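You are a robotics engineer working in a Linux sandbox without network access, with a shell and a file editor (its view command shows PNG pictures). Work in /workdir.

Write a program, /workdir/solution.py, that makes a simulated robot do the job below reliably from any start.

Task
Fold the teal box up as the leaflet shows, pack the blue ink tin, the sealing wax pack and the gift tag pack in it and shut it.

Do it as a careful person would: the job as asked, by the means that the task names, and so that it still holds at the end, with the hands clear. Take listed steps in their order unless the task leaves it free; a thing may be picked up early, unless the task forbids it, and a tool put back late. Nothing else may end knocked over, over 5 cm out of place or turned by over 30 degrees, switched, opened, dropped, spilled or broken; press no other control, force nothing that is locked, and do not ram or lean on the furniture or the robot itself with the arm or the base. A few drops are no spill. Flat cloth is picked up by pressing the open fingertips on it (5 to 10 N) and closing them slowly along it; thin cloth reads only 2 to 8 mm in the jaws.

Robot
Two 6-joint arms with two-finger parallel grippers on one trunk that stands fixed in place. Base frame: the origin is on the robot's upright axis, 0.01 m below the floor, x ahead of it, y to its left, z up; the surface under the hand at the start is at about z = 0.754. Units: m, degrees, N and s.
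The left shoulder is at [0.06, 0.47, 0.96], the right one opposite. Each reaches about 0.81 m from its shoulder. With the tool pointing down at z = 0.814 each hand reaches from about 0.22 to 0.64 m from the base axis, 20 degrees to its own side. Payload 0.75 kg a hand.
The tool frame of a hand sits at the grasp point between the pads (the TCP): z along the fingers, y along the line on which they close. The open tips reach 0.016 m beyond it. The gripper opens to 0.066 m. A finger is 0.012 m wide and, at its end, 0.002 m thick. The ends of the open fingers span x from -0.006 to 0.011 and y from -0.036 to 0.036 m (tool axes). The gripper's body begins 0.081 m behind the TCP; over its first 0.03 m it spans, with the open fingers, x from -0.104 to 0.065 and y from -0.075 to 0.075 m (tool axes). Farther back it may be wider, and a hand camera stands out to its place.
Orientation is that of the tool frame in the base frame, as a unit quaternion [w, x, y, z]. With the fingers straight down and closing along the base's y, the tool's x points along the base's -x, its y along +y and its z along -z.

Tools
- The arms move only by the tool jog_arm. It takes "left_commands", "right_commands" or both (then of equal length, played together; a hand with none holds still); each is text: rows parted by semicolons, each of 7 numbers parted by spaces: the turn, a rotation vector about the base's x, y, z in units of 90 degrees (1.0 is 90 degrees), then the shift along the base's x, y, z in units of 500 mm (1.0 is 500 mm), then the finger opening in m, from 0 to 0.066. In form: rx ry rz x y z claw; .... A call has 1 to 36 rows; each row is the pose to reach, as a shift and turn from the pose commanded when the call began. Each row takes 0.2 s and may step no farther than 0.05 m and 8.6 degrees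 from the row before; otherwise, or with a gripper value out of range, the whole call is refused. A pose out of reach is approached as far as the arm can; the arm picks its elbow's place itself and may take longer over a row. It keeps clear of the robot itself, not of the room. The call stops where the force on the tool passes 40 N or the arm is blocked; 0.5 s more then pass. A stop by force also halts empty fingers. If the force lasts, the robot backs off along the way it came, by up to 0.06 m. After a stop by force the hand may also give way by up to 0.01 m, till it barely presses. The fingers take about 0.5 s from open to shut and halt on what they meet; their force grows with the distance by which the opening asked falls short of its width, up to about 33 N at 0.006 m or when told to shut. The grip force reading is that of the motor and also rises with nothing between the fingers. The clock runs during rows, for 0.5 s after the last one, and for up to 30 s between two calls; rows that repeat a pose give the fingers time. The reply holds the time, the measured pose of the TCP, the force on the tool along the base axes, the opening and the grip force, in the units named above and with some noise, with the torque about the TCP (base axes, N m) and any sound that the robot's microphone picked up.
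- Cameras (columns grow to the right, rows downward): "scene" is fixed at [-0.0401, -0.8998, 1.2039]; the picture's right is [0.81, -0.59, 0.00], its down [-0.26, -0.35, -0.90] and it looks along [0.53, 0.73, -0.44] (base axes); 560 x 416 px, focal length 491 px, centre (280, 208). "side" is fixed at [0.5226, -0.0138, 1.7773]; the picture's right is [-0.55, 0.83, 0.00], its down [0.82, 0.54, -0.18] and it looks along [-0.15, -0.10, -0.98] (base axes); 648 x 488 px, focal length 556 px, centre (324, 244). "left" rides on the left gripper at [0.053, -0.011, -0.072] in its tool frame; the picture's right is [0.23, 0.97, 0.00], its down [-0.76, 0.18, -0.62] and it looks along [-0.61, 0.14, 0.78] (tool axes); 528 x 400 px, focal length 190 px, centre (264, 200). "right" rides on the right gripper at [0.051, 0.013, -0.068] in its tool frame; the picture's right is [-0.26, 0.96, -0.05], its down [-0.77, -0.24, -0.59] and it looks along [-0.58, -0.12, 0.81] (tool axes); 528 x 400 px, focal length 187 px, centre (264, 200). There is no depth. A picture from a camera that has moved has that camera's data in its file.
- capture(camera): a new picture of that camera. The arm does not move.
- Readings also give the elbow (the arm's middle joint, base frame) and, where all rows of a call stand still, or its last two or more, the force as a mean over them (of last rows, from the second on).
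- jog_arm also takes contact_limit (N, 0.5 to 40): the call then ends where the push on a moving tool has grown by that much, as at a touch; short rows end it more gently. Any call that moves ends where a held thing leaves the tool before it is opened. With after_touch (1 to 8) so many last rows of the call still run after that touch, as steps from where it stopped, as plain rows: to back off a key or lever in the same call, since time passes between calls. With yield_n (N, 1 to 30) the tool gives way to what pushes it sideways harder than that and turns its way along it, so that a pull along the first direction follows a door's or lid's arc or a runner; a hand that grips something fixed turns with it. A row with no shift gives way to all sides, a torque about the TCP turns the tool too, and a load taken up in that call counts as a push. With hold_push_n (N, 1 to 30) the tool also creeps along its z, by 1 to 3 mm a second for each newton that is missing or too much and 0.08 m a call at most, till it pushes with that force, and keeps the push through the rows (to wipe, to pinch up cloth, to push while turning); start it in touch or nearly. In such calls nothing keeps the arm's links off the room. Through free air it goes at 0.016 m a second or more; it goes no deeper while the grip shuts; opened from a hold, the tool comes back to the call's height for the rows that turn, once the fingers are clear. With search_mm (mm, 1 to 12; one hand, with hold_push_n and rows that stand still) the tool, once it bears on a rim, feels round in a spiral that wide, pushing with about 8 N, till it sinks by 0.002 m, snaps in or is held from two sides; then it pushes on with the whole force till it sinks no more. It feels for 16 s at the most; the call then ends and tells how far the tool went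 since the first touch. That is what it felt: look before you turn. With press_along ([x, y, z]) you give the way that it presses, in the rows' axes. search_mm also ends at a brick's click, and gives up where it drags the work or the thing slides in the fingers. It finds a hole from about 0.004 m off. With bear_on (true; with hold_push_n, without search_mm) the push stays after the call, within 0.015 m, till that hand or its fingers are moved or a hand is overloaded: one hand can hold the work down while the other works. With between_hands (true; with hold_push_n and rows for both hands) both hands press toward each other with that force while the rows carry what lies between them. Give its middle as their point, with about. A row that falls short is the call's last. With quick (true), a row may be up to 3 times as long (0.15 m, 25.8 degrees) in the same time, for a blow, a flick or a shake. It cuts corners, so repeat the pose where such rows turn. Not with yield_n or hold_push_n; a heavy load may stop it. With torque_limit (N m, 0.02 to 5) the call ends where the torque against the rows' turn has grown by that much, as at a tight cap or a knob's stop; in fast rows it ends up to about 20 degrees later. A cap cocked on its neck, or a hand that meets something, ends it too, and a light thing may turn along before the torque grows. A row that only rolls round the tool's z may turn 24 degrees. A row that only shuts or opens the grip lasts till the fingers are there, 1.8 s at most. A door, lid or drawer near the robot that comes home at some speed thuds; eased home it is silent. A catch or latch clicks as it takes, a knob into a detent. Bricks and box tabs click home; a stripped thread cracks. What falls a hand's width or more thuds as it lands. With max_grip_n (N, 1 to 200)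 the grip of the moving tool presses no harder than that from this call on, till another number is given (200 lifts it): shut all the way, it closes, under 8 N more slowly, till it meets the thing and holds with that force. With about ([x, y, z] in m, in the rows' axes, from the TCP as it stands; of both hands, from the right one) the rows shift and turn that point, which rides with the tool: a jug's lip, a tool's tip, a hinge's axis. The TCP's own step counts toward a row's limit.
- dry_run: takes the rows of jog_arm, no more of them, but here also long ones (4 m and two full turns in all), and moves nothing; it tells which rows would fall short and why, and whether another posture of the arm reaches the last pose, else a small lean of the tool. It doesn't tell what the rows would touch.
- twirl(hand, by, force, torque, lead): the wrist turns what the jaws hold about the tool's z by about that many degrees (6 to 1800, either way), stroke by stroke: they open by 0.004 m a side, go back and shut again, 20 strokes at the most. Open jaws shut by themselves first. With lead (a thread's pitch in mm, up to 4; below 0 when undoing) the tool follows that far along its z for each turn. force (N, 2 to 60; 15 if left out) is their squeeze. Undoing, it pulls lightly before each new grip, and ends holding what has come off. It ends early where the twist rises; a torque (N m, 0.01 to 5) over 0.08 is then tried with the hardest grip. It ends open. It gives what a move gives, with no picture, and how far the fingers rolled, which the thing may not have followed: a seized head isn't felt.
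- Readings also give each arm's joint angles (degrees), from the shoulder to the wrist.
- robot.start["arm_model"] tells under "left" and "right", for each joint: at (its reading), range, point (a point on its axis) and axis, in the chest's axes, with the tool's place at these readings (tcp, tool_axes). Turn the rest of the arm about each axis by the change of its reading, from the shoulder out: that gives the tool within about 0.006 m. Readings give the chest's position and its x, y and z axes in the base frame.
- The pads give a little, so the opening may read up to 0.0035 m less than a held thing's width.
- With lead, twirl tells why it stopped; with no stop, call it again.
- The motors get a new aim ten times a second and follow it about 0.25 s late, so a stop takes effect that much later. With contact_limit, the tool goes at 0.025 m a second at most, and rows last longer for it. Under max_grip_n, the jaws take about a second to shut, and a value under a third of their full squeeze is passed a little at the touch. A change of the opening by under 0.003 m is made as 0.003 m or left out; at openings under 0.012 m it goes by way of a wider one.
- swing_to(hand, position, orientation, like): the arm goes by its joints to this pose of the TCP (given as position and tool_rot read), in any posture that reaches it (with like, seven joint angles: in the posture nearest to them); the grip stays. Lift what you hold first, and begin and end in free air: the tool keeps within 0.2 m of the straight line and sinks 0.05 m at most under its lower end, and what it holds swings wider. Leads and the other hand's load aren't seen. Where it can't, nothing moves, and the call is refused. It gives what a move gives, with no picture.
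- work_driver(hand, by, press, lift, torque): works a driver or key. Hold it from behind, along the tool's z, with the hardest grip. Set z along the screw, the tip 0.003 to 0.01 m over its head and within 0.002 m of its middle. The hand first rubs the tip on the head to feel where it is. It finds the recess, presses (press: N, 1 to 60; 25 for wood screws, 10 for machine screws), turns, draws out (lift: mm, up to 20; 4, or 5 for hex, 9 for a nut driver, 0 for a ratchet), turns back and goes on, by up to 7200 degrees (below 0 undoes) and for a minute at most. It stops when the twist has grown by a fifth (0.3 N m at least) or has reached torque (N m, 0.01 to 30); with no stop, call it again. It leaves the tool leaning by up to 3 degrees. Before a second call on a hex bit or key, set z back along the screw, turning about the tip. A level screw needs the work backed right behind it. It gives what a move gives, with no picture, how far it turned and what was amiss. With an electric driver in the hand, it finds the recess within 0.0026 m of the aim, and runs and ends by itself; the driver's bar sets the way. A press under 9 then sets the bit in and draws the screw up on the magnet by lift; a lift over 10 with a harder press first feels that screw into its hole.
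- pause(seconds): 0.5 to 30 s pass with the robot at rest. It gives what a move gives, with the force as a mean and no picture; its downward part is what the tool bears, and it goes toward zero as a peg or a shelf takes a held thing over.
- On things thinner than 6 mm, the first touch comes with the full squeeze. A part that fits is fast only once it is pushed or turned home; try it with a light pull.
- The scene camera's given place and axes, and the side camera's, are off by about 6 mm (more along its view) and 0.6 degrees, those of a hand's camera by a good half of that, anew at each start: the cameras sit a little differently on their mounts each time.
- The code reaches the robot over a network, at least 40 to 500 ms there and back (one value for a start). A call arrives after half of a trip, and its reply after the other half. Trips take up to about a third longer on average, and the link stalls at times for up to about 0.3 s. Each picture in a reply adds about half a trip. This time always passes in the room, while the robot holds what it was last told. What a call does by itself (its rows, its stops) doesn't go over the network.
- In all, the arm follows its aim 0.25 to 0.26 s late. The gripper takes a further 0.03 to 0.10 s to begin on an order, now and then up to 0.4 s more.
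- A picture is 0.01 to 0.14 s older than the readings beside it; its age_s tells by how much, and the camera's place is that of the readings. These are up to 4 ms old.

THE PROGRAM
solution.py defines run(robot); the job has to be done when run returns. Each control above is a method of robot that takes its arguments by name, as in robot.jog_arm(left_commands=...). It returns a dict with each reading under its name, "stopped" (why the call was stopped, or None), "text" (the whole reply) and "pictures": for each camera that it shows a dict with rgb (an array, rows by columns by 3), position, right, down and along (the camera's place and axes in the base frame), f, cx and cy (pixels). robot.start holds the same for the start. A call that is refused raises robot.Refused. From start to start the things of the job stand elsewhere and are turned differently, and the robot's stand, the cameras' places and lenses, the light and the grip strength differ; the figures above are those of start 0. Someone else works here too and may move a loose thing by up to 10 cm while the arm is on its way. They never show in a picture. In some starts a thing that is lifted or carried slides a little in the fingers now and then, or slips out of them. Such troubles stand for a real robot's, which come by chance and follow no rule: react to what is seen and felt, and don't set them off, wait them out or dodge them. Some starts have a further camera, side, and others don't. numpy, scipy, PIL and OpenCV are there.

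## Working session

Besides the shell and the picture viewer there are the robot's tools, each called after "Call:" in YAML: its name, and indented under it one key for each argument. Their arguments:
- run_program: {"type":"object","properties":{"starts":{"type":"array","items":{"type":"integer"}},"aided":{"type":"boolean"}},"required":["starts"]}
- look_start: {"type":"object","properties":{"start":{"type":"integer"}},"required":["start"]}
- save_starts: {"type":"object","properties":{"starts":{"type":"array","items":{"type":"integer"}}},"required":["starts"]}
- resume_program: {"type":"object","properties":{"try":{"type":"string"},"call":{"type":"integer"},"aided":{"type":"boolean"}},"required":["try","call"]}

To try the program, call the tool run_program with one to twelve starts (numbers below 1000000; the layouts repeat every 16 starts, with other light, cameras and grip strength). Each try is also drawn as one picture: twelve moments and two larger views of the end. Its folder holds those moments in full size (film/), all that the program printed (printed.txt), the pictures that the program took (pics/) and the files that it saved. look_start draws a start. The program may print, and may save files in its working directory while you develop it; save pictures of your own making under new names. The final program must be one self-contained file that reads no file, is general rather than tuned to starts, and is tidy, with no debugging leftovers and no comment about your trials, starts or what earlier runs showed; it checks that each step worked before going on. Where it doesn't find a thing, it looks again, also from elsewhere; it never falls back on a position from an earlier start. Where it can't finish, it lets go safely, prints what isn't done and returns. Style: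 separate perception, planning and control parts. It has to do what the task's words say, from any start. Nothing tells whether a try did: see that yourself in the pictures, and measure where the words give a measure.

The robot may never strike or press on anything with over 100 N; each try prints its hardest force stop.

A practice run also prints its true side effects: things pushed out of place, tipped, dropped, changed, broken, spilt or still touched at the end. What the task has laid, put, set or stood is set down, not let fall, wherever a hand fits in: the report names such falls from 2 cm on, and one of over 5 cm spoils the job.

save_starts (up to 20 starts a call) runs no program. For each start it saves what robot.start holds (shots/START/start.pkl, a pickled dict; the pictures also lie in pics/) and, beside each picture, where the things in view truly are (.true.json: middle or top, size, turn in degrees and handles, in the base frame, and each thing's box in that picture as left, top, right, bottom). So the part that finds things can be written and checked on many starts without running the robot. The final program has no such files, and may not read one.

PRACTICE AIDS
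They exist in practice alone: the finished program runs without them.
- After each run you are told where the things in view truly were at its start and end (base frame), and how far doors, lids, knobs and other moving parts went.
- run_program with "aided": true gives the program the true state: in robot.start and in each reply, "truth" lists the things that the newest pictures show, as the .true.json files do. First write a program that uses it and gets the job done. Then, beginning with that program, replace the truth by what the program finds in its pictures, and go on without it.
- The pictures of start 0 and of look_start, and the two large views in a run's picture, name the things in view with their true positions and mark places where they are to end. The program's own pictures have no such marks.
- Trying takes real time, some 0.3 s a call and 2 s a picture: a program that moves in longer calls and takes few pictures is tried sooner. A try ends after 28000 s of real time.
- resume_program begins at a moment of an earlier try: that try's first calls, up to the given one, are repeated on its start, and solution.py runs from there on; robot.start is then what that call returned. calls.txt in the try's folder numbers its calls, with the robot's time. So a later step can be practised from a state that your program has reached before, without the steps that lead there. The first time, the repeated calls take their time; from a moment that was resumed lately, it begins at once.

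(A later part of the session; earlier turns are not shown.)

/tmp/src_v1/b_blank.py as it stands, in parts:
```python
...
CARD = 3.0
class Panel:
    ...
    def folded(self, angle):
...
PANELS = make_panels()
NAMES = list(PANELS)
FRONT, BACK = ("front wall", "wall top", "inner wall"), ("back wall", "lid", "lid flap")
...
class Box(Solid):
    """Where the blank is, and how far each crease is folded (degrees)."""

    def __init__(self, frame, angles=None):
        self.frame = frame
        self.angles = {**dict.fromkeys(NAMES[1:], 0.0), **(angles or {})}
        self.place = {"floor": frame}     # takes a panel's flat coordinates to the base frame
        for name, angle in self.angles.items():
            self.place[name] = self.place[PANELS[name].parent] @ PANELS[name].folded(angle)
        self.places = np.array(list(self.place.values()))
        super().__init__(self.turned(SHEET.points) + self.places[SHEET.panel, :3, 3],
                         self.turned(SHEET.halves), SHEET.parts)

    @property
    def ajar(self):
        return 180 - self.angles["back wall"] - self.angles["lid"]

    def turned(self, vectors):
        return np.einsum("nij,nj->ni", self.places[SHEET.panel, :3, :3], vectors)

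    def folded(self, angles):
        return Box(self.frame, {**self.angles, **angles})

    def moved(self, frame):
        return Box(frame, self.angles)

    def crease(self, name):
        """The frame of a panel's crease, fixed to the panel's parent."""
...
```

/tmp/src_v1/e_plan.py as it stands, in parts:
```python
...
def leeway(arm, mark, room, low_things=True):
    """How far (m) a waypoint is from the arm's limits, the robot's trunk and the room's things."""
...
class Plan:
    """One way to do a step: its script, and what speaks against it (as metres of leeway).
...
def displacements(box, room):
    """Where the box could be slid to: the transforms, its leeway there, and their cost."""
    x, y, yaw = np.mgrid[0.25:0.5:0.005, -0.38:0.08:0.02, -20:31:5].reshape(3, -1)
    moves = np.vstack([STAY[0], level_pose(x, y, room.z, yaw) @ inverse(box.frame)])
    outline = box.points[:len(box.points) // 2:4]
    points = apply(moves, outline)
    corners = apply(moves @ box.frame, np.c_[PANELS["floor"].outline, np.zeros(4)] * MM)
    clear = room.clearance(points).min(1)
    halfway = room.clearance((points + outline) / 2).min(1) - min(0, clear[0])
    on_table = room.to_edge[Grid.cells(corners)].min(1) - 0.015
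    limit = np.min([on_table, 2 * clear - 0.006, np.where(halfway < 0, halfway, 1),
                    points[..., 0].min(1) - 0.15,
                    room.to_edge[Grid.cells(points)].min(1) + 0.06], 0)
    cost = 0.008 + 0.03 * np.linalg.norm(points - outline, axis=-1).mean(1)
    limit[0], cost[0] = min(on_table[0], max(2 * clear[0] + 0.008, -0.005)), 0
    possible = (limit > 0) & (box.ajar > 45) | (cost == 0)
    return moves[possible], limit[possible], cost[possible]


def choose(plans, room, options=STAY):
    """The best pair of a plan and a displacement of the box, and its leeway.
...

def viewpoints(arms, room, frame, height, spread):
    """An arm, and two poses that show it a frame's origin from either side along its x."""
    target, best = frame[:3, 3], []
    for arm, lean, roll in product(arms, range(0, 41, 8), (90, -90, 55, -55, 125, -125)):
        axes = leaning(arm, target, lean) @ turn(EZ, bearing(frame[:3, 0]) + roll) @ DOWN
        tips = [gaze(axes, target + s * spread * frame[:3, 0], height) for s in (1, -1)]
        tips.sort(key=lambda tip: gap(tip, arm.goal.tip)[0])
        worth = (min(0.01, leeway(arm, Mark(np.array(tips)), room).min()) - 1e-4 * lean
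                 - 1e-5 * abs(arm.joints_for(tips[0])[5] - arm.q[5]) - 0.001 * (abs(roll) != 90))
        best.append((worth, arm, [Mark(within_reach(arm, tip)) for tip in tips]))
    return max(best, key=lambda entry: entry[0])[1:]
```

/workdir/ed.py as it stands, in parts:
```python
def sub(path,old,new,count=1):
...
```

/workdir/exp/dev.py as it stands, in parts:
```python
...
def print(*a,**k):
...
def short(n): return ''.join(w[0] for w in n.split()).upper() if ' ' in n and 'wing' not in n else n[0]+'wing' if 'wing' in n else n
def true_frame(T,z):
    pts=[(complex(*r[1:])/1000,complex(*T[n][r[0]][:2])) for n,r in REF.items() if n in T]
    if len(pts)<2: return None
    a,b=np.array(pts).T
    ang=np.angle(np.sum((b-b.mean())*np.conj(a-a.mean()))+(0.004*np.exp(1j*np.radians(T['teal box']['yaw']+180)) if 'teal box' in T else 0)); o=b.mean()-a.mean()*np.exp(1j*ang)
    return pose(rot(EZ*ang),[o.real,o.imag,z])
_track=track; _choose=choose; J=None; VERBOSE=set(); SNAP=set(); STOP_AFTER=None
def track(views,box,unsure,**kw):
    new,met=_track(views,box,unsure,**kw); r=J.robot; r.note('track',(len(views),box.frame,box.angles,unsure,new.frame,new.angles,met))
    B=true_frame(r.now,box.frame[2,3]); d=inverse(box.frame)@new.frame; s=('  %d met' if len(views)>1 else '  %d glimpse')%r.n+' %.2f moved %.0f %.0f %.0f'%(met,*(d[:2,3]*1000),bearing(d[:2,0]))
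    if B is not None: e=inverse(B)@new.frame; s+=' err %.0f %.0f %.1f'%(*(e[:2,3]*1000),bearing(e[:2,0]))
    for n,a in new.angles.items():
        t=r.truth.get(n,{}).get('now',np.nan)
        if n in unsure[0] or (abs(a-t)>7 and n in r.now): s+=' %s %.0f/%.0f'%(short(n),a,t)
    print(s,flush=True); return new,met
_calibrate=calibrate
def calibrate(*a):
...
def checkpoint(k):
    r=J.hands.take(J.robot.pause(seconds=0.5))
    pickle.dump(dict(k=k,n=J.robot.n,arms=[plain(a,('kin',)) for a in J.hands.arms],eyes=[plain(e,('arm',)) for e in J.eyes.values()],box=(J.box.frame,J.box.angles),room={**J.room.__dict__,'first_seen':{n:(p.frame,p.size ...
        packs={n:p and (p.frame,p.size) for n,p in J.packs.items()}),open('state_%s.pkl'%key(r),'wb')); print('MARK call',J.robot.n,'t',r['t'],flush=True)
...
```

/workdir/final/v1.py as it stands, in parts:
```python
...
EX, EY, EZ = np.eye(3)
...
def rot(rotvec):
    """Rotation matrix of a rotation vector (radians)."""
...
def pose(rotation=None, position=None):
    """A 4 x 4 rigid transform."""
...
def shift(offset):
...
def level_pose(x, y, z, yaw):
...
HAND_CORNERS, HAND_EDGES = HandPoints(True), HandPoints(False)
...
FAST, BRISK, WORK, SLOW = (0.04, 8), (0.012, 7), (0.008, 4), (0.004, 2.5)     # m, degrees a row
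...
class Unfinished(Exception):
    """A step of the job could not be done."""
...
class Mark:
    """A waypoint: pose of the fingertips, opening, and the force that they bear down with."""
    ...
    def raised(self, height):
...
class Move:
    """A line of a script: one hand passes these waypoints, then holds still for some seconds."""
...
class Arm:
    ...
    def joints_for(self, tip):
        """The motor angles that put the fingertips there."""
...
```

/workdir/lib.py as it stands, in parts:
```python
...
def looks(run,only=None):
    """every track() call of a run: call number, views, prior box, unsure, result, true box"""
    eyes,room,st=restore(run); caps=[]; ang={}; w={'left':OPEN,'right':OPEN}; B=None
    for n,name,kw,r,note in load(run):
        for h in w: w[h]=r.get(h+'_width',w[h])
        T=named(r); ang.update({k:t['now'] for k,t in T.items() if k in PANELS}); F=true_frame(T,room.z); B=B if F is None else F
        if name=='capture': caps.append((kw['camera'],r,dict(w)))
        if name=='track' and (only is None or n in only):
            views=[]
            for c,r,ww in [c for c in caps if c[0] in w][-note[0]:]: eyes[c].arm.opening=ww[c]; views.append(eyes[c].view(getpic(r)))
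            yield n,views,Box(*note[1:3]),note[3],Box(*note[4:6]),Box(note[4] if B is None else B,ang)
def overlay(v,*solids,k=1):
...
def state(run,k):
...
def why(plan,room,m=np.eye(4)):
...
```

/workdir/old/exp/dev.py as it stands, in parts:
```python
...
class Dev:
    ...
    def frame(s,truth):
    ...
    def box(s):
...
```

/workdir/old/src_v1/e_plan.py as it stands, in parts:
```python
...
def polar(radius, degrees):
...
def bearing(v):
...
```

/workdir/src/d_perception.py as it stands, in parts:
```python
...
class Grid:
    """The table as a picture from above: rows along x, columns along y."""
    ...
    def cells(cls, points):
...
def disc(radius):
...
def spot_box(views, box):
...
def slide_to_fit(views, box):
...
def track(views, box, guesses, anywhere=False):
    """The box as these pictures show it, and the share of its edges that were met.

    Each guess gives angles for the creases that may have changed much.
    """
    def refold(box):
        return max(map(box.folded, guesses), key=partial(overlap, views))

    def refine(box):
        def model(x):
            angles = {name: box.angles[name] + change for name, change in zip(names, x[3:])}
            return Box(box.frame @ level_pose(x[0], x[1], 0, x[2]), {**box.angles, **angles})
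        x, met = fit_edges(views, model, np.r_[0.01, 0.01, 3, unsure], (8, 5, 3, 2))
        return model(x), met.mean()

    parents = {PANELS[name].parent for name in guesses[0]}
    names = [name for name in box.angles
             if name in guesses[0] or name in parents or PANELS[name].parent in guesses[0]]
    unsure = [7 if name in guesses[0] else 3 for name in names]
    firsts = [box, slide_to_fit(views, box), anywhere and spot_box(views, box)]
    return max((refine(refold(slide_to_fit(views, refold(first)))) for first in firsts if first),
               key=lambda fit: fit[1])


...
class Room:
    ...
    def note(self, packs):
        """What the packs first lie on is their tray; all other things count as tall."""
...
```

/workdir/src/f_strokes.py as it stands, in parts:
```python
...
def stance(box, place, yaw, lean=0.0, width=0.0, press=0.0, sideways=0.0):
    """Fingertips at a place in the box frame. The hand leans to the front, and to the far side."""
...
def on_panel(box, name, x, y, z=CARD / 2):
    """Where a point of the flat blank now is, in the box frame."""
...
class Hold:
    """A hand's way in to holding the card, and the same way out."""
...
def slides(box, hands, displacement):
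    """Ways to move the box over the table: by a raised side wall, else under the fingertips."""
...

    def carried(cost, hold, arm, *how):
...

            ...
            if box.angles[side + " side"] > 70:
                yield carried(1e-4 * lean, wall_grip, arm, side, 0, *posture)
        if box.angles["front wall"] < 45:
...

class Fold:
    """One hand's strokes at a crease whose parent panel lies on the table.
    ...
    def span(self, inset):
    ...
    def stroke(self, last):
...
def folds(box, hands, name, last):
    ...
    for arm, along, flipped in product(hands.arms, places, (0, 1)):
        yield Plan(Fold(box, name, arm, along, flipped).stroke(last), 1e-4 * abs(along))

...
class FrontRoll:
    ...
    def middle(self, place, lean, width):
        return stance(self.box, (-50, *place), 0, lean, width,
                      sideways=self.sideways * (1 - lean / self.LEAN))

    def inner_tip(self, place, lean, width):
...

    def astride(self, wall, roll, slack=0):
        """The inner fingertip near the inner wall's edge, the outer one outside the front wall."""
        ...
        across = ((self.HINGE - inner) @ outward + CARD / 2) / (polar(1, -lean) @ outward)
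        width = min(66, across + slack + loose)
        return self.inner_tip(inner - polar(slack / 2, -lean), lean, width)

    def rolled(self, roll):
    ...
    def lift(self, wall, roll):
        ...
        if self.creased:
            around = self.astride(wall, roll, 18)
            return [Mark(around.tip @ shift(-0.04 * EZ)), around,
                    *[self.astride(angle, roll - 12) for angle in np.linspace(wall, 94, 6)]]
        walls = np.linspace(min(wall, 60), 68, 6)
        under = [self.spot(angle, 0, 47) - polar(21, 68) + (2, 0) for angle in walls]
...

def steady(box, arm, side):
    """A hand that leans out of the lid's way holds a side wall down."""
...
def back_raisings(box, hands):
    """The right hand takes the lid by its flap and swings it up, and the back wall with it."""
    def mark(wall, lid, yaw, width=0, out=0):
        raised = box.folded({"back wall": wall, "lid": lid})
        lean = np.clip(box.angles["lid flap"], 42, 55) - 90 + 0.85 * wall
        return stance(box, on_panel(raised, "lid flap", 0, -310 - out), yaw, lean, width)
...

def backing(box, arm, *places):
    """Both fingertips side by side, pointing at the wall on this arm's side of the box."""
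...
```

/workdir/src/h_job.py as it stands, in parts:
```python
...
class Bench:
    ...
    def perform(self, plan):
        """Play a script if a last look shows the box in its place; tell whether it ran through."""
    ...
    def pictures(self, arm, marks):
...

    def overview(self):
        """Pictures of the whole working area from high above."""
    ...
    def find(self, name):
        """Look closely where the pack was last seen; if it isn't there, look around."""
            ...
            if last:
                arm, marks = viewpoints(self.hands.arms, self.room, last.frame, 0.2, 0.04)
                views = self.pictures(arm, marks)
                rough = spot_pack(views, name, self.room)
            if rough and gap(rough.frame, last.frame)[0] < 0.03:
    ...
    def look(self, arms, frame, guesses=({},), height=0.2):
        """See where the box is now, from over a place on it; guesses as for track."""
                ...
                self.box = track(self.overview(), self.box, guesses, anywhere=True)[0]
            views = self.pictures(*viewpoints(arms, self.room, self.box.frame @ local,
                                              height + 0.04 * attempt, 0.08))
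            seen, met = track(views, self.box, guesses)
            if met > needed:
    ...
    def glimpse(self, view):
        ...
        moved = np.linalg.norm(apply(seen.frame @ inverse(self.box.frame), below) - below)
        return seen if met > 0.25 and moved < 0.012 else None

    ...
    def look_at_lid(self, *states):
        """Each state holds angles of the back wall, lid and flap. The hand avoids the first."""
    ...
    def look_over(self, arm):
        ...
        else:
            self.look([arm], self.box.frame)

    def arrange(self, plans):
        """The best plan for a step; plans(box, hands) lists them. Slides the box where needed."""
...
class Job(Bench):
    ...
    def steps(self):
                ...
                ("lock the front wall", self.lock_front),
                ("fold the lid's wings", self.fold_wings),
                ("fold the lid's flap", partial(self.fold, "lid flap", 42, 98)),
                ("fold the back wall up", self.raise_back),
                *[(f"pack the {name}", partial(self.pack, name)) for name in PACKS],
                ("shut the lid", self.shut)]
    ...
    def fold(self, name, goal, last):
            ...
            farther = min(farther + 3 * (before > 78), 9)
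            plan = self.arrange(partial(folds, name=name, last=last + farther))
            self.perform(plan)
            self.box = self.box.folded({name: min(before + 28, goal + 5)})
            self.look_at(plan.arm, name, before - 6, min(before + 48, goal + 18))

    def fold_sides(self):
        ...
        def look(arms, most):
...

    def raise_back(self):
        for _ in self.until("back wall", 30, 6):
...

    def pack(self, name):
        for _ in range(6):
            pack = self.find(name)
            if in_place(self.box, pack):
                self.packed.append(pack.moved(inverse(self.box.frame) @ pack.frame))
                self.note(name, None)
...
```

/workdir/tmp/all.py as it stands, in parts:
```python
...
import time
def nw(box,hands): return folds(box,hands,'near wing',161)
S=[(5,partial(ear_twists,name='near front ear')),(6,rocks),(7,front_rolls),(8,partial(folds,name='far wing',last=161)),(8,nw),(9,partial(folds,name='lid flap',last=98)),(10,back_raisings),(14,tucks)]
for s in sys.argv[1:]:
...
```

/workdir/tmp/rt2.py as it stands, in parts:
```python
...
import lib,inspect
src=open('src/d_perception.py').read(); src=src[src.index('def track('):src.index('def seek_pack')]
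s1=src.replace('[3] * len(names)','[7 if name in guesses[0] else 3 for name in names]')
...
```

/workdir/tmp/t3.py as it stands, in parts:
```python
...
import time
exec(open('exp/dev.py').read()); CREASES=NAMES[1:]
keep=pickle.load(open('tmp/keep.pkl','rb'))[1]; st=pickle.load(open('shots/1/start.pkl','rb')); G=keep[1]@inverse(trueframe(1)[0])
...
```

View /workdir/tmp/m.png

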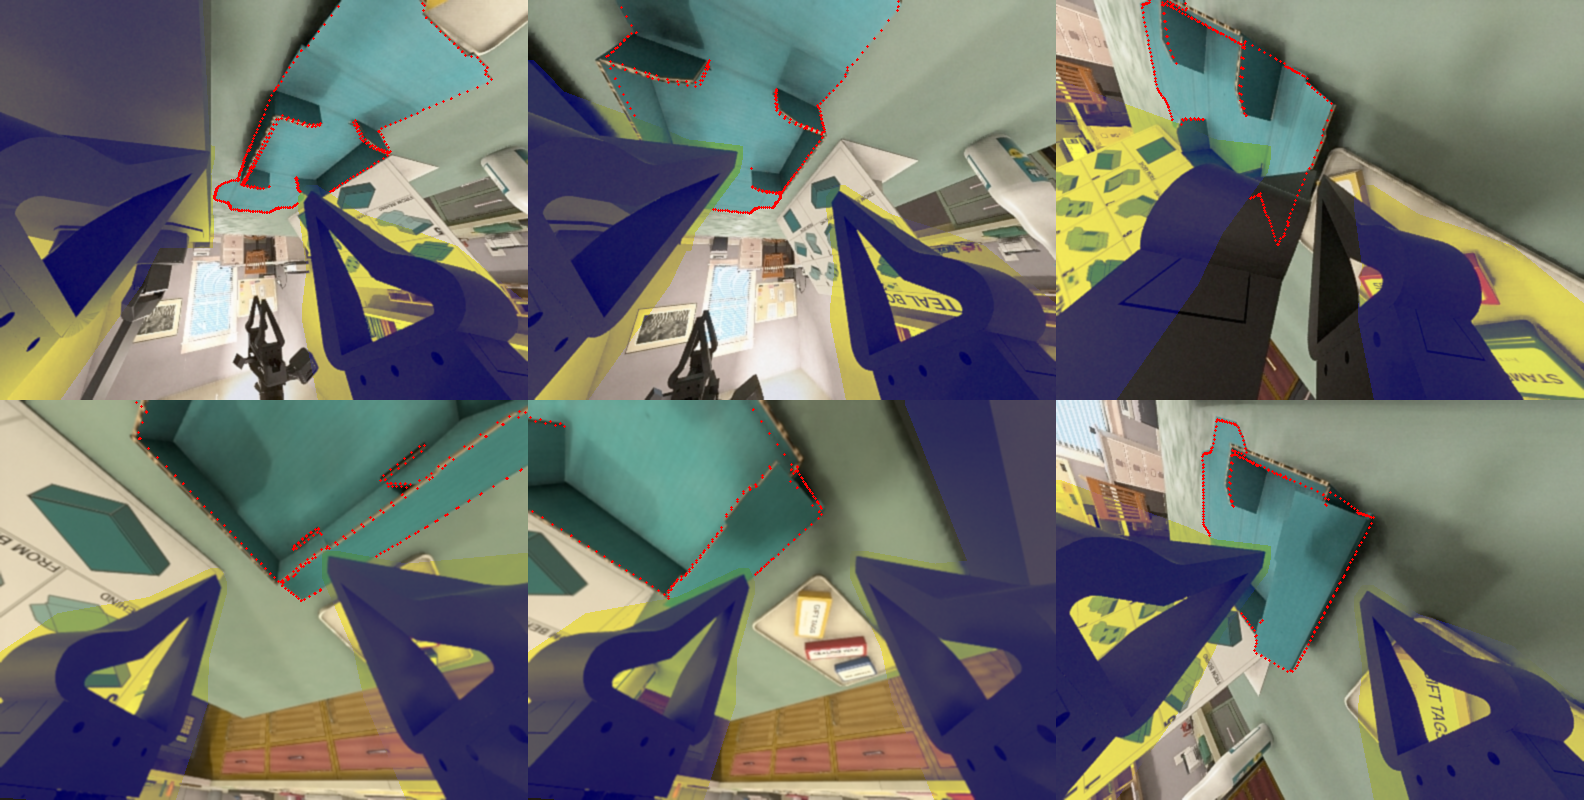

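```bash
cd /workdir && for d in runs/081_*; do python3 - $d <<'E'
import sys
L=[l.split() for l in open(sys.argv[1]+'/calls.txt')]; runs=[]; last=0
for l in L:
    if l[3]=='capture':
        if int(l[0])-last>22: runs.append((last,int(l[0])-last))
        last=int(l[0])
print(sys.argv[1],runs)
E
done; W=130 ./seg 074 21 'lock' | cut -c1-130; W=130 ./seg 074 19 'lock' | head -40
```

```text
runs/081_start62 [(330, 33), (638, 25)]
runs/081_start63 [(358, 32), (690, 25)]
runs/081_start64 [(313, 34), (637, 25)]
runs/081_start65 [(323, 31), (642, 25)]
runs/081_start66 [(346, 34), (684, 25)]
runs/081_start67 [(322, 36), (630, 25)]
runs/081_start68 [(307, 35), (615, 25)]
runs/081_start69 [(352, 35), (700, 25)]
runs/081_start70 [(363, 31), (661, 25)]
runs/081_start72 [(277, 36), (599, 25)]
runs/081_start74 [(373, 33), (773, 26)]
runs/081_start75 [(306, 27), (338, 49), (413, 45), (473, 48), (526, 45), (585, 48), (647, 48)]
== lock the front wall: [l7 10 -> 350 -160 -5] [r17 25] 371 glimpse 0.77 moved -1 0 0 err 1 3 0.5
 373 NS=90 NFE=83 NBE=91 FW=24 WT=1 FFE=83 FBE=89 FS=84 | box -3 -3 0 | r e 1 1 0 w2 g0 F 2 1 3
 375 | box -45 -77 -15 | r e 0 0 0 w2 g0 F 4 5 -3
 377 NS=86 | box -46 -77 -15 | r e -1 -1 0 w30 g0 F -2 0 -4
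 383 met 0.70 moved -2 -1 0 err 2 3 0.4
 [l7 10] 385 glimpse 0.67 moved 0 2 0 err 2 5 0.3
 388 | box -2 -3 -1 | r e 0 -1 -1 w10 g0 F -1 -3 26
 390 IW=5 WT=6 NFE=86 FW=66 NS=84 FS=83 FFE=85 | box -1 -3 -1 | l e 1 2 -2 w66 g0 F 5 -5 -4
 392 NFE=98 WT=59 IW=33 FW=91 FS=84 FFE=98 | box -1 -3 -1 | l e 6 0 4 w58 g0 F -2 7 8
 ! 393 stopped in row 4 (left hand): the held thing left the tool
 396 NFE=95 WT=57 IW=54 FFE=95 | box -1 -3 -1 | l e 6 0 2 w51 g0 F 0 3 5
 398 NFE=91 WT=59 IW=66 FW=88 NS=86 FS=86 FFE=91 | box -1 -3 -1 | l e 5 0 4 w43 g0 F -2 7 5
 400 NFE=89 IW=81 FFE=89 | box -1 -3 -1 | l e 5 0 4 w35 g0 F -1 8 5
 402 IW=95 WT=58 FS=87 | box -1 -3 -1 | l e 4 0 3 w28 g0 F -3 9 6
 404 IW=98 WT=56 | box -1 -3 -1 | l e 2 0 0 w32 g0 F 3 -5 16
 406 | box -1 -3 -1 | l e 2 0 0 w32 g0 F -1 5 3
 408 FW=90 IW=118 WT=61 NS=88 FS=88 | box -1 -3 -1 | l e 4 -1 1 w8 g0 F -1 7 -1
 411 WT=59 | box -4 0 -1 | l e 1 -1 -2 w12 g0 F 8 -18 -8
 413 IW=113 WT=52 | box -4 0 -1 | l e 1 -3 4 w22 g0 F -3 10 4
 415 IW=121 WT=59 | box -4 -1 -1 | l e 1 1 3 w8 g0 F -7 18 8
 418 IW=119 | box -4 -1 -1 | l e 1 -1 0 w11 g0 F 5 -15 -4
 420 WT=60 | box -4 -1 -1 | l e 1 2 2 w8 g0 F -8 18 9
 422 BW=-1 | box -1 -3 -1 tilt 1 | r e -2 0 1 w10 g0 F -1 0 -5
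 424 | box -1 -3 -1 tilt 2 | r e 0 0 0 w0 g0 F -9 -9 -0
 426 IW=118 WT=61 | box -1 -3 -1 tilt 2 | r e -1 0 0 w0 g0 F 5 3 30
 428 IW=116 WT=64 | box -1 -4 0 tilt 2 | l e 2 -1 2 w8 g0 F 1 3 13
 430 IW=114 WT=65 | box -1 -3 -1 tilt 2 | l e 2 -1 1 w8 g0 F 0 5 12
 432 IW=113 WT=67 | box -1 -3 -1 tilt 2 | l e 2 -1 1 w8 g0 F 1 5 12
 435 IW=108 WT=70 | box -1 -3 -1 | l e 1 -1 2 w25 g0 F 0 0 -3
 437 IW=102 FW=89 WT=58 BW=0 | box -2 1 -1 | r e 0 0 -1 w0 g0 F 8 7 -2
 439 IW=70 NFE=84 WT=39 FS=85 FW=52 FFE=84 NS=86 | box -2 -9 0 | l e 0 -1 -1 w60 g0 F -1 0 -4
 444 met 0.89 moved 0 -5 0 err 2 3 0.5 FW 53/52 WT 49/39 IW 60/70
 [l7 10] 447 glimpse 0.85 moved 0 0 0 err 2 3 0.6 WT 49/39 IW 60/70
 450 | box -2 -3 0 | r e -1 -3 -1 w10 g0 F -1 0 25
 452 NFE=91 FW=90 NS=84 FFE=92 | box -2 -3 0 | l e 4 3 -1 w50 g0 F -5 14 2
 454 NFE=89 IW=95 FW=88 WT=43 FFE=89 | box -2 -3 0 | l e -1 4 -13 w47 g0 F 4 -8 0
 456 IW=96 | box -2 -3 0 | l e -1 2 -9 w44 g0 F 1 -5 1
 458 IW=98 WT=44 | box -2 -3 0 | l e -2 -1 -1 w36 g0 F -3 8 4
 ! 459 stopped in row 2 (left hand): the held thing left the tool
 462 IW=104 WT=49 NS=86 FS=86 | box -2 -3 0 | l e -1 -1 -1 w31 g0 F -4 9 3
 464 IW=101 WT=52 | box -2 -3 0 | l e -1 0 0 w34 g0 F 1 0 18
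 466 IW=100 | box -2 -3 0 | l e -1 -1 0 w34 g0 F -3 5 1
 468 FW=90 IW=120 WT=60 NS=88 FS=88 | box -2 -3 -1 | l e 3 -1 1 w8 g0 F 0 1 2
 471 | box -4 0 -1 | l e 1 -1 -2 w12 g0 F 8 -18 -8
 473 IW=108 FW=89 WT=57 | box -4 0 -1 | l e -1 -4 5 w22 g0 F -5 11 5
 475 FW=90 IW=120 WT=60 | box -4 -1 -1 | l e 0 1 5 w8 g0 F -7 17 9
 478 | box -4 -1 -1 | l e 0 -1 1 w11 g0 F 5 -15 -5
 480 | box -4 -1 -1 | l e 0 2 3 w8 g0 F -5 15 7
 482 IW=118 WT=62 BW=-1 | box -2 -3 -1 tilt 1 | r e -1 1 2 w10 g0 F 0 -1 -4
 484 | box -2 -3 -1 tilt 2 | r e 1 -1 1 w0 g0 F -10 -9 0
 486 | box -2 -3 -1 tilt 2 | r e 0 -1 0 w0 g0 F -1 -1 29
 488 IW=111 WT=69 | box -2 -3 -1 tilt 2 | l e 1 0 2 w8 g0 F 0 2 13
 490 IW=109 WT=71 | box -2 -3 -1 tilt 2 | l e 1 0 2 w8 g0 F 0 5 12
 492 IW=107 WT=73 | box -2 -2 -1 tilt 2 | l e 1 0 2 w8 g0 F 0 3 12
 ! 493 heard: click, click
 495 IW=94 WT=85 NS=89 BW=0 | box -2 -2 -1 | l e 2 -5 7 w25 g0 F 5 -11 -3
 497 | box -2 -1 -1 | r e 1 -1 1 w0 g0 F 8 7 -1
 499 | box -2 -1 -1 | l e 0 0 0 w60 g0 F 0 0 -4
 504 met 0.91 moved 0 1 0 err 2 2 0.6 FW 88/90 WT 90/85 IW 90/94
MARK call 505 t 999.4
== lock the front wall: [l7 10 -> 350 -160 -0] [r16 25] 293 glimpse 0.88 moved 2 0 0 err 1 0 0.3
 295 FS=89 FFE=84 FBE=90 FW=24 WT=1 NFE=84 NBE=91 NS=83 | box -3 0 1 | r e -3 -1 -3 w2 g0 F -4 -2 4
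 297 | box -20 40 -4 | r e 0 -3 -3 w2 g0 F -2 -3 2
 299 FS=86 | box -20 40 -4 | r e -2 1 -1 w30 g0 F 0 1 -3
 305 met 0.76 moved 0 -3 1 err -1 -1 -0.1
 [l7 8] 307 glimpse 0.66 moved 0 -2 1 err -1 -3 0.4
 310 | box 1 1 0 | r e 0 0 0 w11 g0 F 1 0 24
 312 IW=5 WT=6 FW=66 FS=85 FFE=86 | box 1 -1 0 | l e 2 1 -2 w66 g0 F 4 -5 -5
 314 NFE=99 WT=65 IW=29 FW=91 NS=85 FFE=98 | box 1 -1 0 | l e 5 -1 3 w57 g0 F -2 7 8
 316 NFE=94 IW=46 FS=86 FFE=94 | box 1 -1 0 | l e 5 -1 2 w50 g0 F -1 8 6
 318 NFE=90 WT=82 IW=48 FW=88 NS=88 FS=88 FFE=90 | box 1 -1 0 | l e 5 1 1 w43 g0 F -1 8 5
 320 IW=51 WT=87 | box 1 -1 0 | l e 4 -1 3 w36 g0 F -1 9 5
 322 IW=58 WT=91 | box 1 -1 0 | l e 4 -2 4 w30 g0 F -1 10 4
 324 WT=96 NS=90 FS=90 | box 1 -1 0 | l e 2 0 0 w32 g0 F 3 -3 17
 326 | box 1 -1 0 | l e 1 -1 2 w33 g0 F -3 11 1
 328 FW=90 IW=110 WT=70 NS=88 FS=88 | box 1 -1 0 | l e 3 -2 3 w8 g0 F 0 9 3
 331 | box -1 2 -1 | l e 0 -1 0 w12 g0 F 6 -19 -7
 ! 332 left hand out of reach, : row 1 (row 1: the arm can't take that pose from this posture
 ! 333 stopped (left hand): the held thing left the tool
 343 met 0.73 moved -9 5 -4 err 0 1 0.1 FW 92/90 WT 90/75 IW 90/104 FBE 90/60 NBE 90/74
 [l15 15 -> 400 -160 -15] [r8 25] 345 glimpse 0.82 moved 0 -1 1 err 0 0 0.6 WT 90/75 IW 90/104 FBE 90/60 NBE 90/74
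 347 FBE=60 IW=104 WT=76 NBE=74 | box 1 -1 0 | r e 2 -3 -2 w2 g0 F -1 0 1
 349 | box 59 3 -11 tilt 1 | r e 0 -1 0 w2 g0 F -6 -6 3
 351 | box 59 3 -11 | r e 1 -1 0 w30 g0 F 0 1 -4
 356 met 0.74 moved -1 -1 0 err -1 -2 0.1 WT 90/76 IW 90/103 FBE 90/60 NBE 90/74
 [l15 16] 358 glimpse 0.53 moved -1 0 0 err -1 -2 0.0 WT 90/76 IW 90/103 FBE 90/60 NBE 90/74
 361 | box 1 2 0 | r e 0 0 0 w10 g0 F 1 -3 26
 363 | box 1 2 0 | l e 1 2 0 w19 g0 F -7 11 4
 365 WT=77 | box -1 3 0 | l e 1 -3 -2 w9 g0 F 13 -16 -2
 367 IW=102 | box -1 3 0 | l e 5 4 0 w34 g0 F 3 1 17
 369 | box -1 3 0 | l e 5 4 1 w34 g0 F -5 9 2
 371 IW=104 | box -3 5 2 | l e 3 2 0 w8 g0 F 12 -12 0
 374 IW=105 WT=74 | box -6 6 0 | l e 2 2 -3 w11 g0 F 10 -13 -2
 376 | box -6 6 0 | l e 5 2 3 w22 g0 F -5 9 4
 378 IW=104 WT=76 | box -6 6 0 | l e 6 4 3 w8 g0 F -2 4 5
 381 WT=74 | box -6 6 0 | l e 4 1 0 w11 g0 F 12 -15 -7
 383 WT=77 | box -6 6 0 | l e 4 5 1 w9 g0 F -7 11 4
 385 IW=102 WT=78 BW=-1 | box -7 3 0 tilt 1 | r e -2 2 1 w10 g0 F 1 0 -3
 387 | box -7 3 0 tilt 2 | r e -2 0 -1 w0 g0 F -6 -9 0
 ! 388 heard: click, click
```

```bash
cd /workdir && ./py - <<'E'
from ed import *
# ---- model
sub('src/b_blank.py','''    """Where the blank is, and how far each crease is folded (degrees)."""

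    def __init__(self, frame, angles=None):
        self.frame = frame
        self.angles = {**dict.fromkeys(NAMES[1:], 0.0), **(angles or {})}
        self.place = {"floor": frame}     # takes a panel's flat coordinates to the base frame
''','''    """Where the blank is, and how far each crease is folded (degrees).

    With its back wall folded it rests on its floor with the lid up, or on its back with the floor up.
    """

    def __init__(self, frame, angles=None, on_back=False):
        self.frame, self.on_back = frame, on_back
        self.angles = {**dict.fromkeys(NAMES[1:], 0.0), **(angles or {})}
        self.tilt = self.angles["back wall"] * on_back
        # takes a panel's flat coordinates to the base frame
        self.place = {"floor": frame @ PANELS["back wall"].folded(-self.tilt)}
'''.replace("With its back wall folded it rests on its floor with the lid up, or on its back with the floor up.","Once the back wall is folded, the box can rest on its floor or on its back and lid."))
sub('src/b_blank.py','''    def turned(self, vectors):''','''    @property
    def can_roll(self):
        return self.angles["back wall"] > 15 and self.angles["lid"] < 20

    def turned(self, vectors):''')
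sub('src/b_blank.py','''        return Box(self.frame, {**self.angles, **angles})

    def moved(self, frame):
        return Box(frame, self.angles)
''','''        return Box(self.frame, {**self.angles, **angles}, self.on_back)

    def moved(self, frame):
        return Box(frame, self.angles, self.on_back)

    def lying(self, on_back):
        return Box(self.frame, self.angles, on_back)
''')
# ---- perception
sub('src/d_perception.py','''            return Box(box.frame @ level_pose(x[0], x[1], 0, x[2]), {**box.angles, **angles})
''','''            return Box(box.frame @ level_pose(x[0], x[1], 0, x[2]), {**box.angles, **angles},
                       box.on_back)
''')
sub('src/d_perception.py','''    parents = {PANELS[name].parent for name in guesses[0]}
    names = [name for name in box.angles
             if name in guesses[0] or name in parents or PANELS[name].parent in guesses[0]]
    unsure = [7 if name in guesses[0] else 3 for name in names]
    firsts = [box, slide_to_fit(views, box), anywhere and spot_box(views, box)]
''','''    loose = [PANELS[name].parent for name in guesses[0]] + ["back wall"] * int(box.can_roll)
    names = [name for name in box.angles
             if name in guesses[0] or name in loose or PANELS[name].parent in guesses[0]]
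    unsure = [7 if name in guesses[0] else 3 for name in names]
    firsts = [box, slide_to_fit(views, box), anywhere and spot_box(views, box),
              box.can_roll and box.lying(not box.on_back)]
''')
# ---- planning
sub('src/e_plan.py','''    outline = box.points[:len(box.points) // 2:4]
''','''    spread_out = box.folded({"back wall": 0}) if box.on_back else box
    outline = spread_out.points[:len(box.points) // 2:4]
''')
sub('src/e_plan.py','''def viewpoints(arms, room, frame, height, spread):''','''def viewpoints(arms, room, tops, frame, height, spread):''')
sub('src/e_plan.py','''        worth = (min(0.01, leeway(arm, Mark(np.array(tips)), room).min()) - 1e-4 * lean
                 - 1e-5 * abs(arm.joints_for(tips[0])[5] - arm.q[5]) - 0.001 * (abs(roll) != 90))
        best.append((worth, arm,''','''        both = Mark(np.array(tips))
        points = HAND_EDGES.at(both)
        above = (points[..., 2] - tops[Grid.cells(points)]).min() - 0.01
        merit = (min(0.01, leeway(arm, both, room).min(), above) - 1e-4 * lean
                 - 1e-5 * abs(arm.joints_for(tips[0])[5] - arm.q[5]) - 0.001 * (abs(roll) != 90))
        best.append((merit, arm,''')
sub('src/f_strokes.py','''                yield carried(1e-4 * lean, wall_grip, arm, side, 0, *posture)''','''                yield carried(1e-4 * lean, wall_grip, arm, side, -45 * box.on_back, *posture)''')
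sub('src/f_strokes.py','''        yield Plan(Fold(box, name, arm, along, flipped).stroke(last), 1e-4 * abs(along))''','''        fold = Fold(box.lying(on_back=True), name, arm, along, flipped)
        yield Plan(fold.stroke(last), 1e-4 * abs(along))''')
span('src/f_strokes.py','def steady(','def backing(','''def rolls(box, hands, on_back):
    """The right hand takes the box by its front wall and rolls it about the back wall's crease.

    On the way onto its back it goes on till the back wall meets the ears, which folds that crease.
    """
    def mark(x, yaw, sideways, tilt, width=0, out=0, lead=0):
        """The wall has some play in the fingers, so they lead it when they bear on it."""
        tipped = box.lying(on_back=True).folded({"back wall": tilt})
        return stance(box, on_panel(tipped, "front wall", x, 107 + out, 5), yaw, -tilt - lead,
                      width, lead / 2, sideways)

    for x, yaw, sideways in product((0, -50, 50), (0, 180), (0, -15, -30)):
        at, arm = partial(mark, x, yaw, sideways), hands.right
        grip = Hold(arm, at(box.tilt, 36, 50), at(box.tilt, 36), at(box.tilt))
        top, rest = (92, 44) if on_back else (box.tilt, 0)
        up = [at(tilt, lead=6) for tilt in np.linspace(box.tilt, top, 11)[1:]]
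        down = [at(tilt) for tilt in np.linspace(top, rest, 6)[1:]]
        yield Plan([*grip.begin, *[Move(arm, *up, speed=BRISK, hold=12)] * on_back,
                    Move(arm, *down, at(rest, 36), at(rest, 36, 50))],
                   4e-5 * abs(x) - 1e-4 * sideways)


''')
sub('src/f_strokes.py','''            around = self.astride(wall, roll, 18)
            return [Mark(around.tip @ shift(-0.04 * EZ)), around,
                    *[self.astride(angle, roll - 12) for angle in np.linspace(wall, 94, 6)]]
''','''            leans = np.interp((wall, 94), (52, 94), (55, 30))
            around = self.outer_tip(wall, leans[0], 12)
            return [Mark(around.tip @ shift(-0.03 * EZ)).raised(0.025), around,
                    *starmap(self.outer_tip, np.linspace((wall, leans[0]), (94, leans[1]), 6)),
                    self.astride(94, roll - 12)]
''')
sub('src/f_strokes.py','''    def astride(self, wall, roll, slack=0):''','''    def outer_tip(self, wall, lean, off=0):
        """The open hand, with the outer fingertip on the front wall's outer face."""
        place = self.HINGE + polar(38, wall) + polar(CARD / 2 + off, wall - 90)
        return self.middle(place - polar(33, -lean), lean, 66)

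    def astride(self, wall, roll):''')
sub('src/f_strokes.py','''        width = min(66, across + slack + loose)
        return self.inner_tip(inner - polar(slack / 2, -lean), lean, width)
''','''        return self.inner_tip(inner, lean, min(66, across + loose))
''')
sub('src/f_strokes.py','''sideways=self.sideways * (1 - lean / self.LEAN))''','''sideways=self.sideways * max(1 - lean / self.LEAN, 0))''')
# ---- job
sub('src/h_job.py','''                arm, marks = viewpoints(self.hands.arms, self.room, last.frame, 0.2, 0.04)
                views = self.pictures(arm, marks)
''','''                views = self.close_ups(self.hands.arms, last.frame, 0.2, 0.04)
''')
sub('src/h_job.py','''            views = self.pictures(*viewpoints(arms, self.room, self.box.frame @ local,
                                              height + 0.04 * attempt, 0.08))
''','''            views = self.close_ups(arms, self.box.frame @ local, height + 0.04 * attempt, 0.08)
''')
sub('src/h_job.py','''    def overview(self):''','''    def close_ups(self, arms, frame, height, spread):
        tops = cv2.dilate(Grid.tops(self.box), disc(2))
        return self.pictures(*viewpoints(arms, self.room, tops, frame, height, spread))

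    def overview(self):''')
sub('src/h_job.py','''        return seen if met > 0.25 and moved < 0.012 else None''','''        return seen if met > 0.25 and moved < 0.012 and seen.on_back == self.box.on_back else None''')
sub('src/h_job.py','''            self.look([arm], self.box.frame)
''','''            self.look([arm], self.box.frame @ shift(-0.2 * self.box.on_back * EY))
''')
sub('src/h_job.py','''                ("fold the lid's wings", self.fold_wings),
                ("fold the lid's flap", partial(self.fold, "lid flap", 42, 98)),
                ("fold the back wall up", self.raise_back),
''','''                ("fold the back wall", partial(self.roll, on_back=True)),
                ("fold the lid's wings", self.fold_wings),
                ("fold the lid's flap", partial(self.fold, "lid flap", 42, 98)),
                ("stand the box on its floor", partial(self.roll, on_back=False)),
''')
sub('src/h_job.py','''            plan = self.arrange(partial(folds, name=name, last=last + farther))
''','''            plan = self.arrange(partial(folds, name=name, last=last + farther))
            if self.box.can_roll and not self.box.on_back:     # the lid has to lie on the table
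                self.roll(on_back=True)
                continue
''')
span('src/h_job.py','    def raise_back(self):','    def pack(self, name):','''    def roll(self, on_back):
        for _ in range(6):
            if self.box.on_back == on_back and self.box.angles["back wall"] > 30:
                return
            self.perform(self.arrange(partial(rolls, on_back=on_back)))
            self.box = self.box.lying(on_back)
            self.look_at_lid(*product(range(48, -1, -4), [0], [self.box.angles["lid flap"]]))
        raise Unfinished("the box can't be rolled over its back crease")

''')
sub('src/h_job.py','''        for _ in range(6):
            pack = self.find(name)
''','''        for _ in range(6):
            self.roll(on_back=False)
            pack = self.find(name)
''')
# ---- harness
sub('exp/dev.py',"box=(J.box.frame,J.box.angles),","box=(J.box.frame,J.box.angles,J.box.on_back),")
sub('exp/dev.py',"new.frame,new.angles,met))","new.frame,new.angles,met,box.on_back,new.on_back))")
sub('exp/dev.py',"def true_frame(T,z):\n","""def true_frame(T,z):
    if T.get('teal box',{}).get('tilt',0)>12 or J.box.on_back:
        R2={'back wall':(0,-81.6),'lid':(0,-135.2),'lid flap':(0,-288.2)}
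        pts=[(complex(*r)/1000,complex(*T[n]['pivot'][:2])) for n,r in R2.items() if n in T]+[(-.2117j,complex(*T[n]['centre'][:2])) for n in ['lid'] if n in T]
        if len(pts)<2: return None
        a,b=np.array(pts).T; ang=np.angle(np.sum((b-b.mean())*np.conj(a-a.mean()))); o=b.mean()-a.mean()*np.exp(1j*ang); return pose(rot(EZ*ang),[o.real,o.imag,z])
""")
sub('exp/dev.py',"    print(s,flush=True); return new,met\n_calibrate","    print(s+' BACK'*new.on_back,flush=True); return new,met\n_calibrate")
sub('lib.py',"yield n,views,Box(*note[1:3]),note[3],Box(*note[4:6]),","yield n,views,Box(*note[1:3],*note[7:8]),note[3],Box(*note[4:6],*note[8:9]),")
E
cat exp/b.py; cat > tmp/ro.py <<'E'
from lib import *
import time
for s in [48,49,50,52,53,54,55,57,58,59,60,61]:
    J=state(f'080_start{s}',8); out=[]
    def arr(plans,label):
        P=list(plans(J.box,J.hands)); p,m,l=choose(P,J.room,displacements(J.box,J.room)); o='%s %s%d %s'%(label,p.arm.name[0],P.index(p),why(p,J.room,m).split(' (')[0])
        if not np.allclose(m,np.eye(4)):
            S=list(slides(J.box,J.hands,m)); q,_,ll=choose(S,J.room); J.box=J.box.moved(m@J.box.frame); o+=' -> %.0f %.0f %.0f [%s%d %.0f]'%(*(J.box.frame[:2,3]*1000),bearing(J.box.frame[:2,0]),q.arm.name[0],S.index(q),ll*1000)
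        out.append(o); return p
    b=J.box; J.box=b.folded(dict(zip(FRONT,(52,38,63)))); arr(front_rolls,'retry'); J.box=b
    arr(partial(rolls,on_back=True),'roll'); J.box=J.box.folded({'back wall':43}).lying(True)
    for n,a in(('far wing',0),('far wing',60),('near wing',0),('near wing',60),('lid flap',0),('lid flap',30)):
        J.box=J.box.folded({n:a}); p=arr(partial(folds,name=n,last=161 if 'wing' in n else 98),n[0]+str(a)); J.box=J.box.folded({n:92 if 'wing' in n else 45})
    arr(partial(rolls,on_back=False),'stand')
    print(s,' | '.join(out))
E
./py tmp/ro.py
```

```text
VERBOSE={'shut'}; SNAP={'shut'}
_thread=Hands.thread; cnt=[0]
def thread(self,arm,marks,nudge):
    cnt[0]+=1
    if cnt[0]==1: raise Stopped('test')
    _thread(self,arm,[m.moved(shift(-nudge*(3 if cnt[0]==2 else 0))) for m in marks],nudge)
Hands.thread=thread
48 retry l27 20 l move 11 reach | roll r0 43 r move 2 wrist | f0 r8 10 r move 4 wrist | f60 r8 16 r move 2 wrist | n0 r6 27 r move 1 trunk -> 365 -180 10 [r14 25] | n60 r6 40 r move 1 wrist | l0 r6 51 r move 1 room | l30 r6 55 r move 1 room | stand r0 75 r move 2 wrist
49 retry l31 23 l move 11 trunk | roll r0 51 r move 2 wrist | f0 r8 9 r move 4 wrist | f60 r6 9 r move 2 wrist | n0 r7 28 r move 1 wrist -> 375 -160 10 [r14 25] | n60 r7 42 r move 1 wrist | l0 r6 61 r move 3 wrist | l30 r6 61 r move 2 wrist | stand r0 77 r move 2 wrist
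50 retry l27 15 l move 9 trunk | roll r0 33 r move 2 wrist | f0 r8 8 r move 4 wrist | f60 r6 10 r move 3 wrist | n0 r6 25 r move 1 wrist -> 420 -100 -5 [r14 25] | n60 r6 36 r move 1 wrist | l0 r6 44 r move 1 wrist | l30 r6 47 r move 1 wrist | stand r6 39 r move 2 reach
52 retry l30 11 l move 11 trunk | roll r0 52 r move 2 wrist | f0 r8 11 r move 4 wrist | f60 r8 10 r move 2 wrist | n0 r6 26 r move 5 wrist -> 370 -100 10 [r14 25] | n60 r6 41 r move 1 wrist | l0 r6 57 r move 2 wrist | l30 r6 58 r move 1 wrist | stand r0 52 r move 2 reach
53 retry l27 7 l move 11 trunk | roll r0 47 r move 2 wrist | f0 r6 26 r move 4 wrist -> 400 -120 -20 [r14 25] | f60 r6 31 r move 3 wrist | n0 r6 28 r move 1 wrist -> 405 -120 -0 [r14 25] | n60 r6 40 r move 1 wrist | l0 r6 53 r move 1 wrist | l30 r6 54 r move 1 wrist | stand r0 41 r move 2 reach
54 retry l27 16 l move 11 trunk | roll r0 41 r move 2 wrist | f0 r8 9 r move 4 wrist | f60 r8 17 r move 2 wrist | n0 r6 25 r move 1 wrist -> 360 -180 15 [r14 25] | n60 r6 39 r move 1 wrist | l0 r6 41 r move 5 room | l30 r6 47 r move 1 room | stand r0 76 r move 2 wrist
55 retry l31 15 r move 18 reach | roll r0 45 r move 2 wrist | f0 r6 12 r move 4 wrist | f60 r6 15 r move 2 wrist | n0 r7 26 r move 1 wrist -> 405 -160 -0 [r14 25] | n60 r7 39 r move 1 wrist | l0 r6 54 r move 2 wrist | l30 r6 54 r move 1 wrist | stand r0 69 r move 2 wrist
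57 retry l27 15 l move 9 joint | roll r0 39 r move 2 wrist | f0 r8 8 r move 4 wrist | f60 r8 15 r move 2 wrist | n0 r6 25 r move 1 wrist -> 385 -160 10 [r14 25] | n60 r6 39 r move 1 wrist | l0 r6 58 r move 5 room | l30 r6 57 r move 2 room | stand r0 76 r move 2 wrist
58 retry l27 12 l move 9 joint | roll r0 41 r move 2 wrist | f0 r6 18 r move 4 wrist -> 400 -140 -20 [r14 25] | f60 r6 23 r move 3 wrist | n0 r6 25 r move 1 wrist -> 435 -160 0 [r14 25] | n60 r6 39 r move 1 wrist | l0 r6 56 r move 1 wrist | l30 r6 56 r move 1 wrist | stand r0 26 r move 2 room
59 retry l27 10 l move 9 joint | roll r0 42 r move 2 wrist | f0 r6 16 r move 5 room -> 375 -120 -15 [r14 25] | f60 r6 22 r move 3 wrist | n0 r6 8 r move 1 trunk -> 360 -220 5 [r14 19] | n60 r6 21 r move 3 sh | l0 r6 44 r move 4 wrist | l30 r6 41 r move 2 room | stand r0 62 r move 2 wrist
60 retry l33 5 r move 20 joint | roll r6 41 r move 0 reach | f0 r6 10 r move 4 wrist | f60 r6 9 r move 2 wrist | n0 r7 26 r move 5 wrist -> 460 -120 10 [r10 25] | n60 r7 40 r move 2 joint | l0 r6 78 r move 2 wrist | l30 r6 77 r move 2 wrist | stand r1 47 r move 2 wrist
61 retry l27 19 l move 11 reach | roll r0 37 r move 2 wrist | f0 r6 26 r move 4 wrist -> 370 -80 -15 [r14 25] | f60 r6 29 r move 2 wrist | n0 r6 25 r move 1 wrist -> 305 -120 25 [r14 25] | n60 r6 39 r move 1 wrist | l0 r6 58 r move 4 wrist | l30 r6 58 r move 2 wrist | stand r0 25 r move 2 trunk
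```

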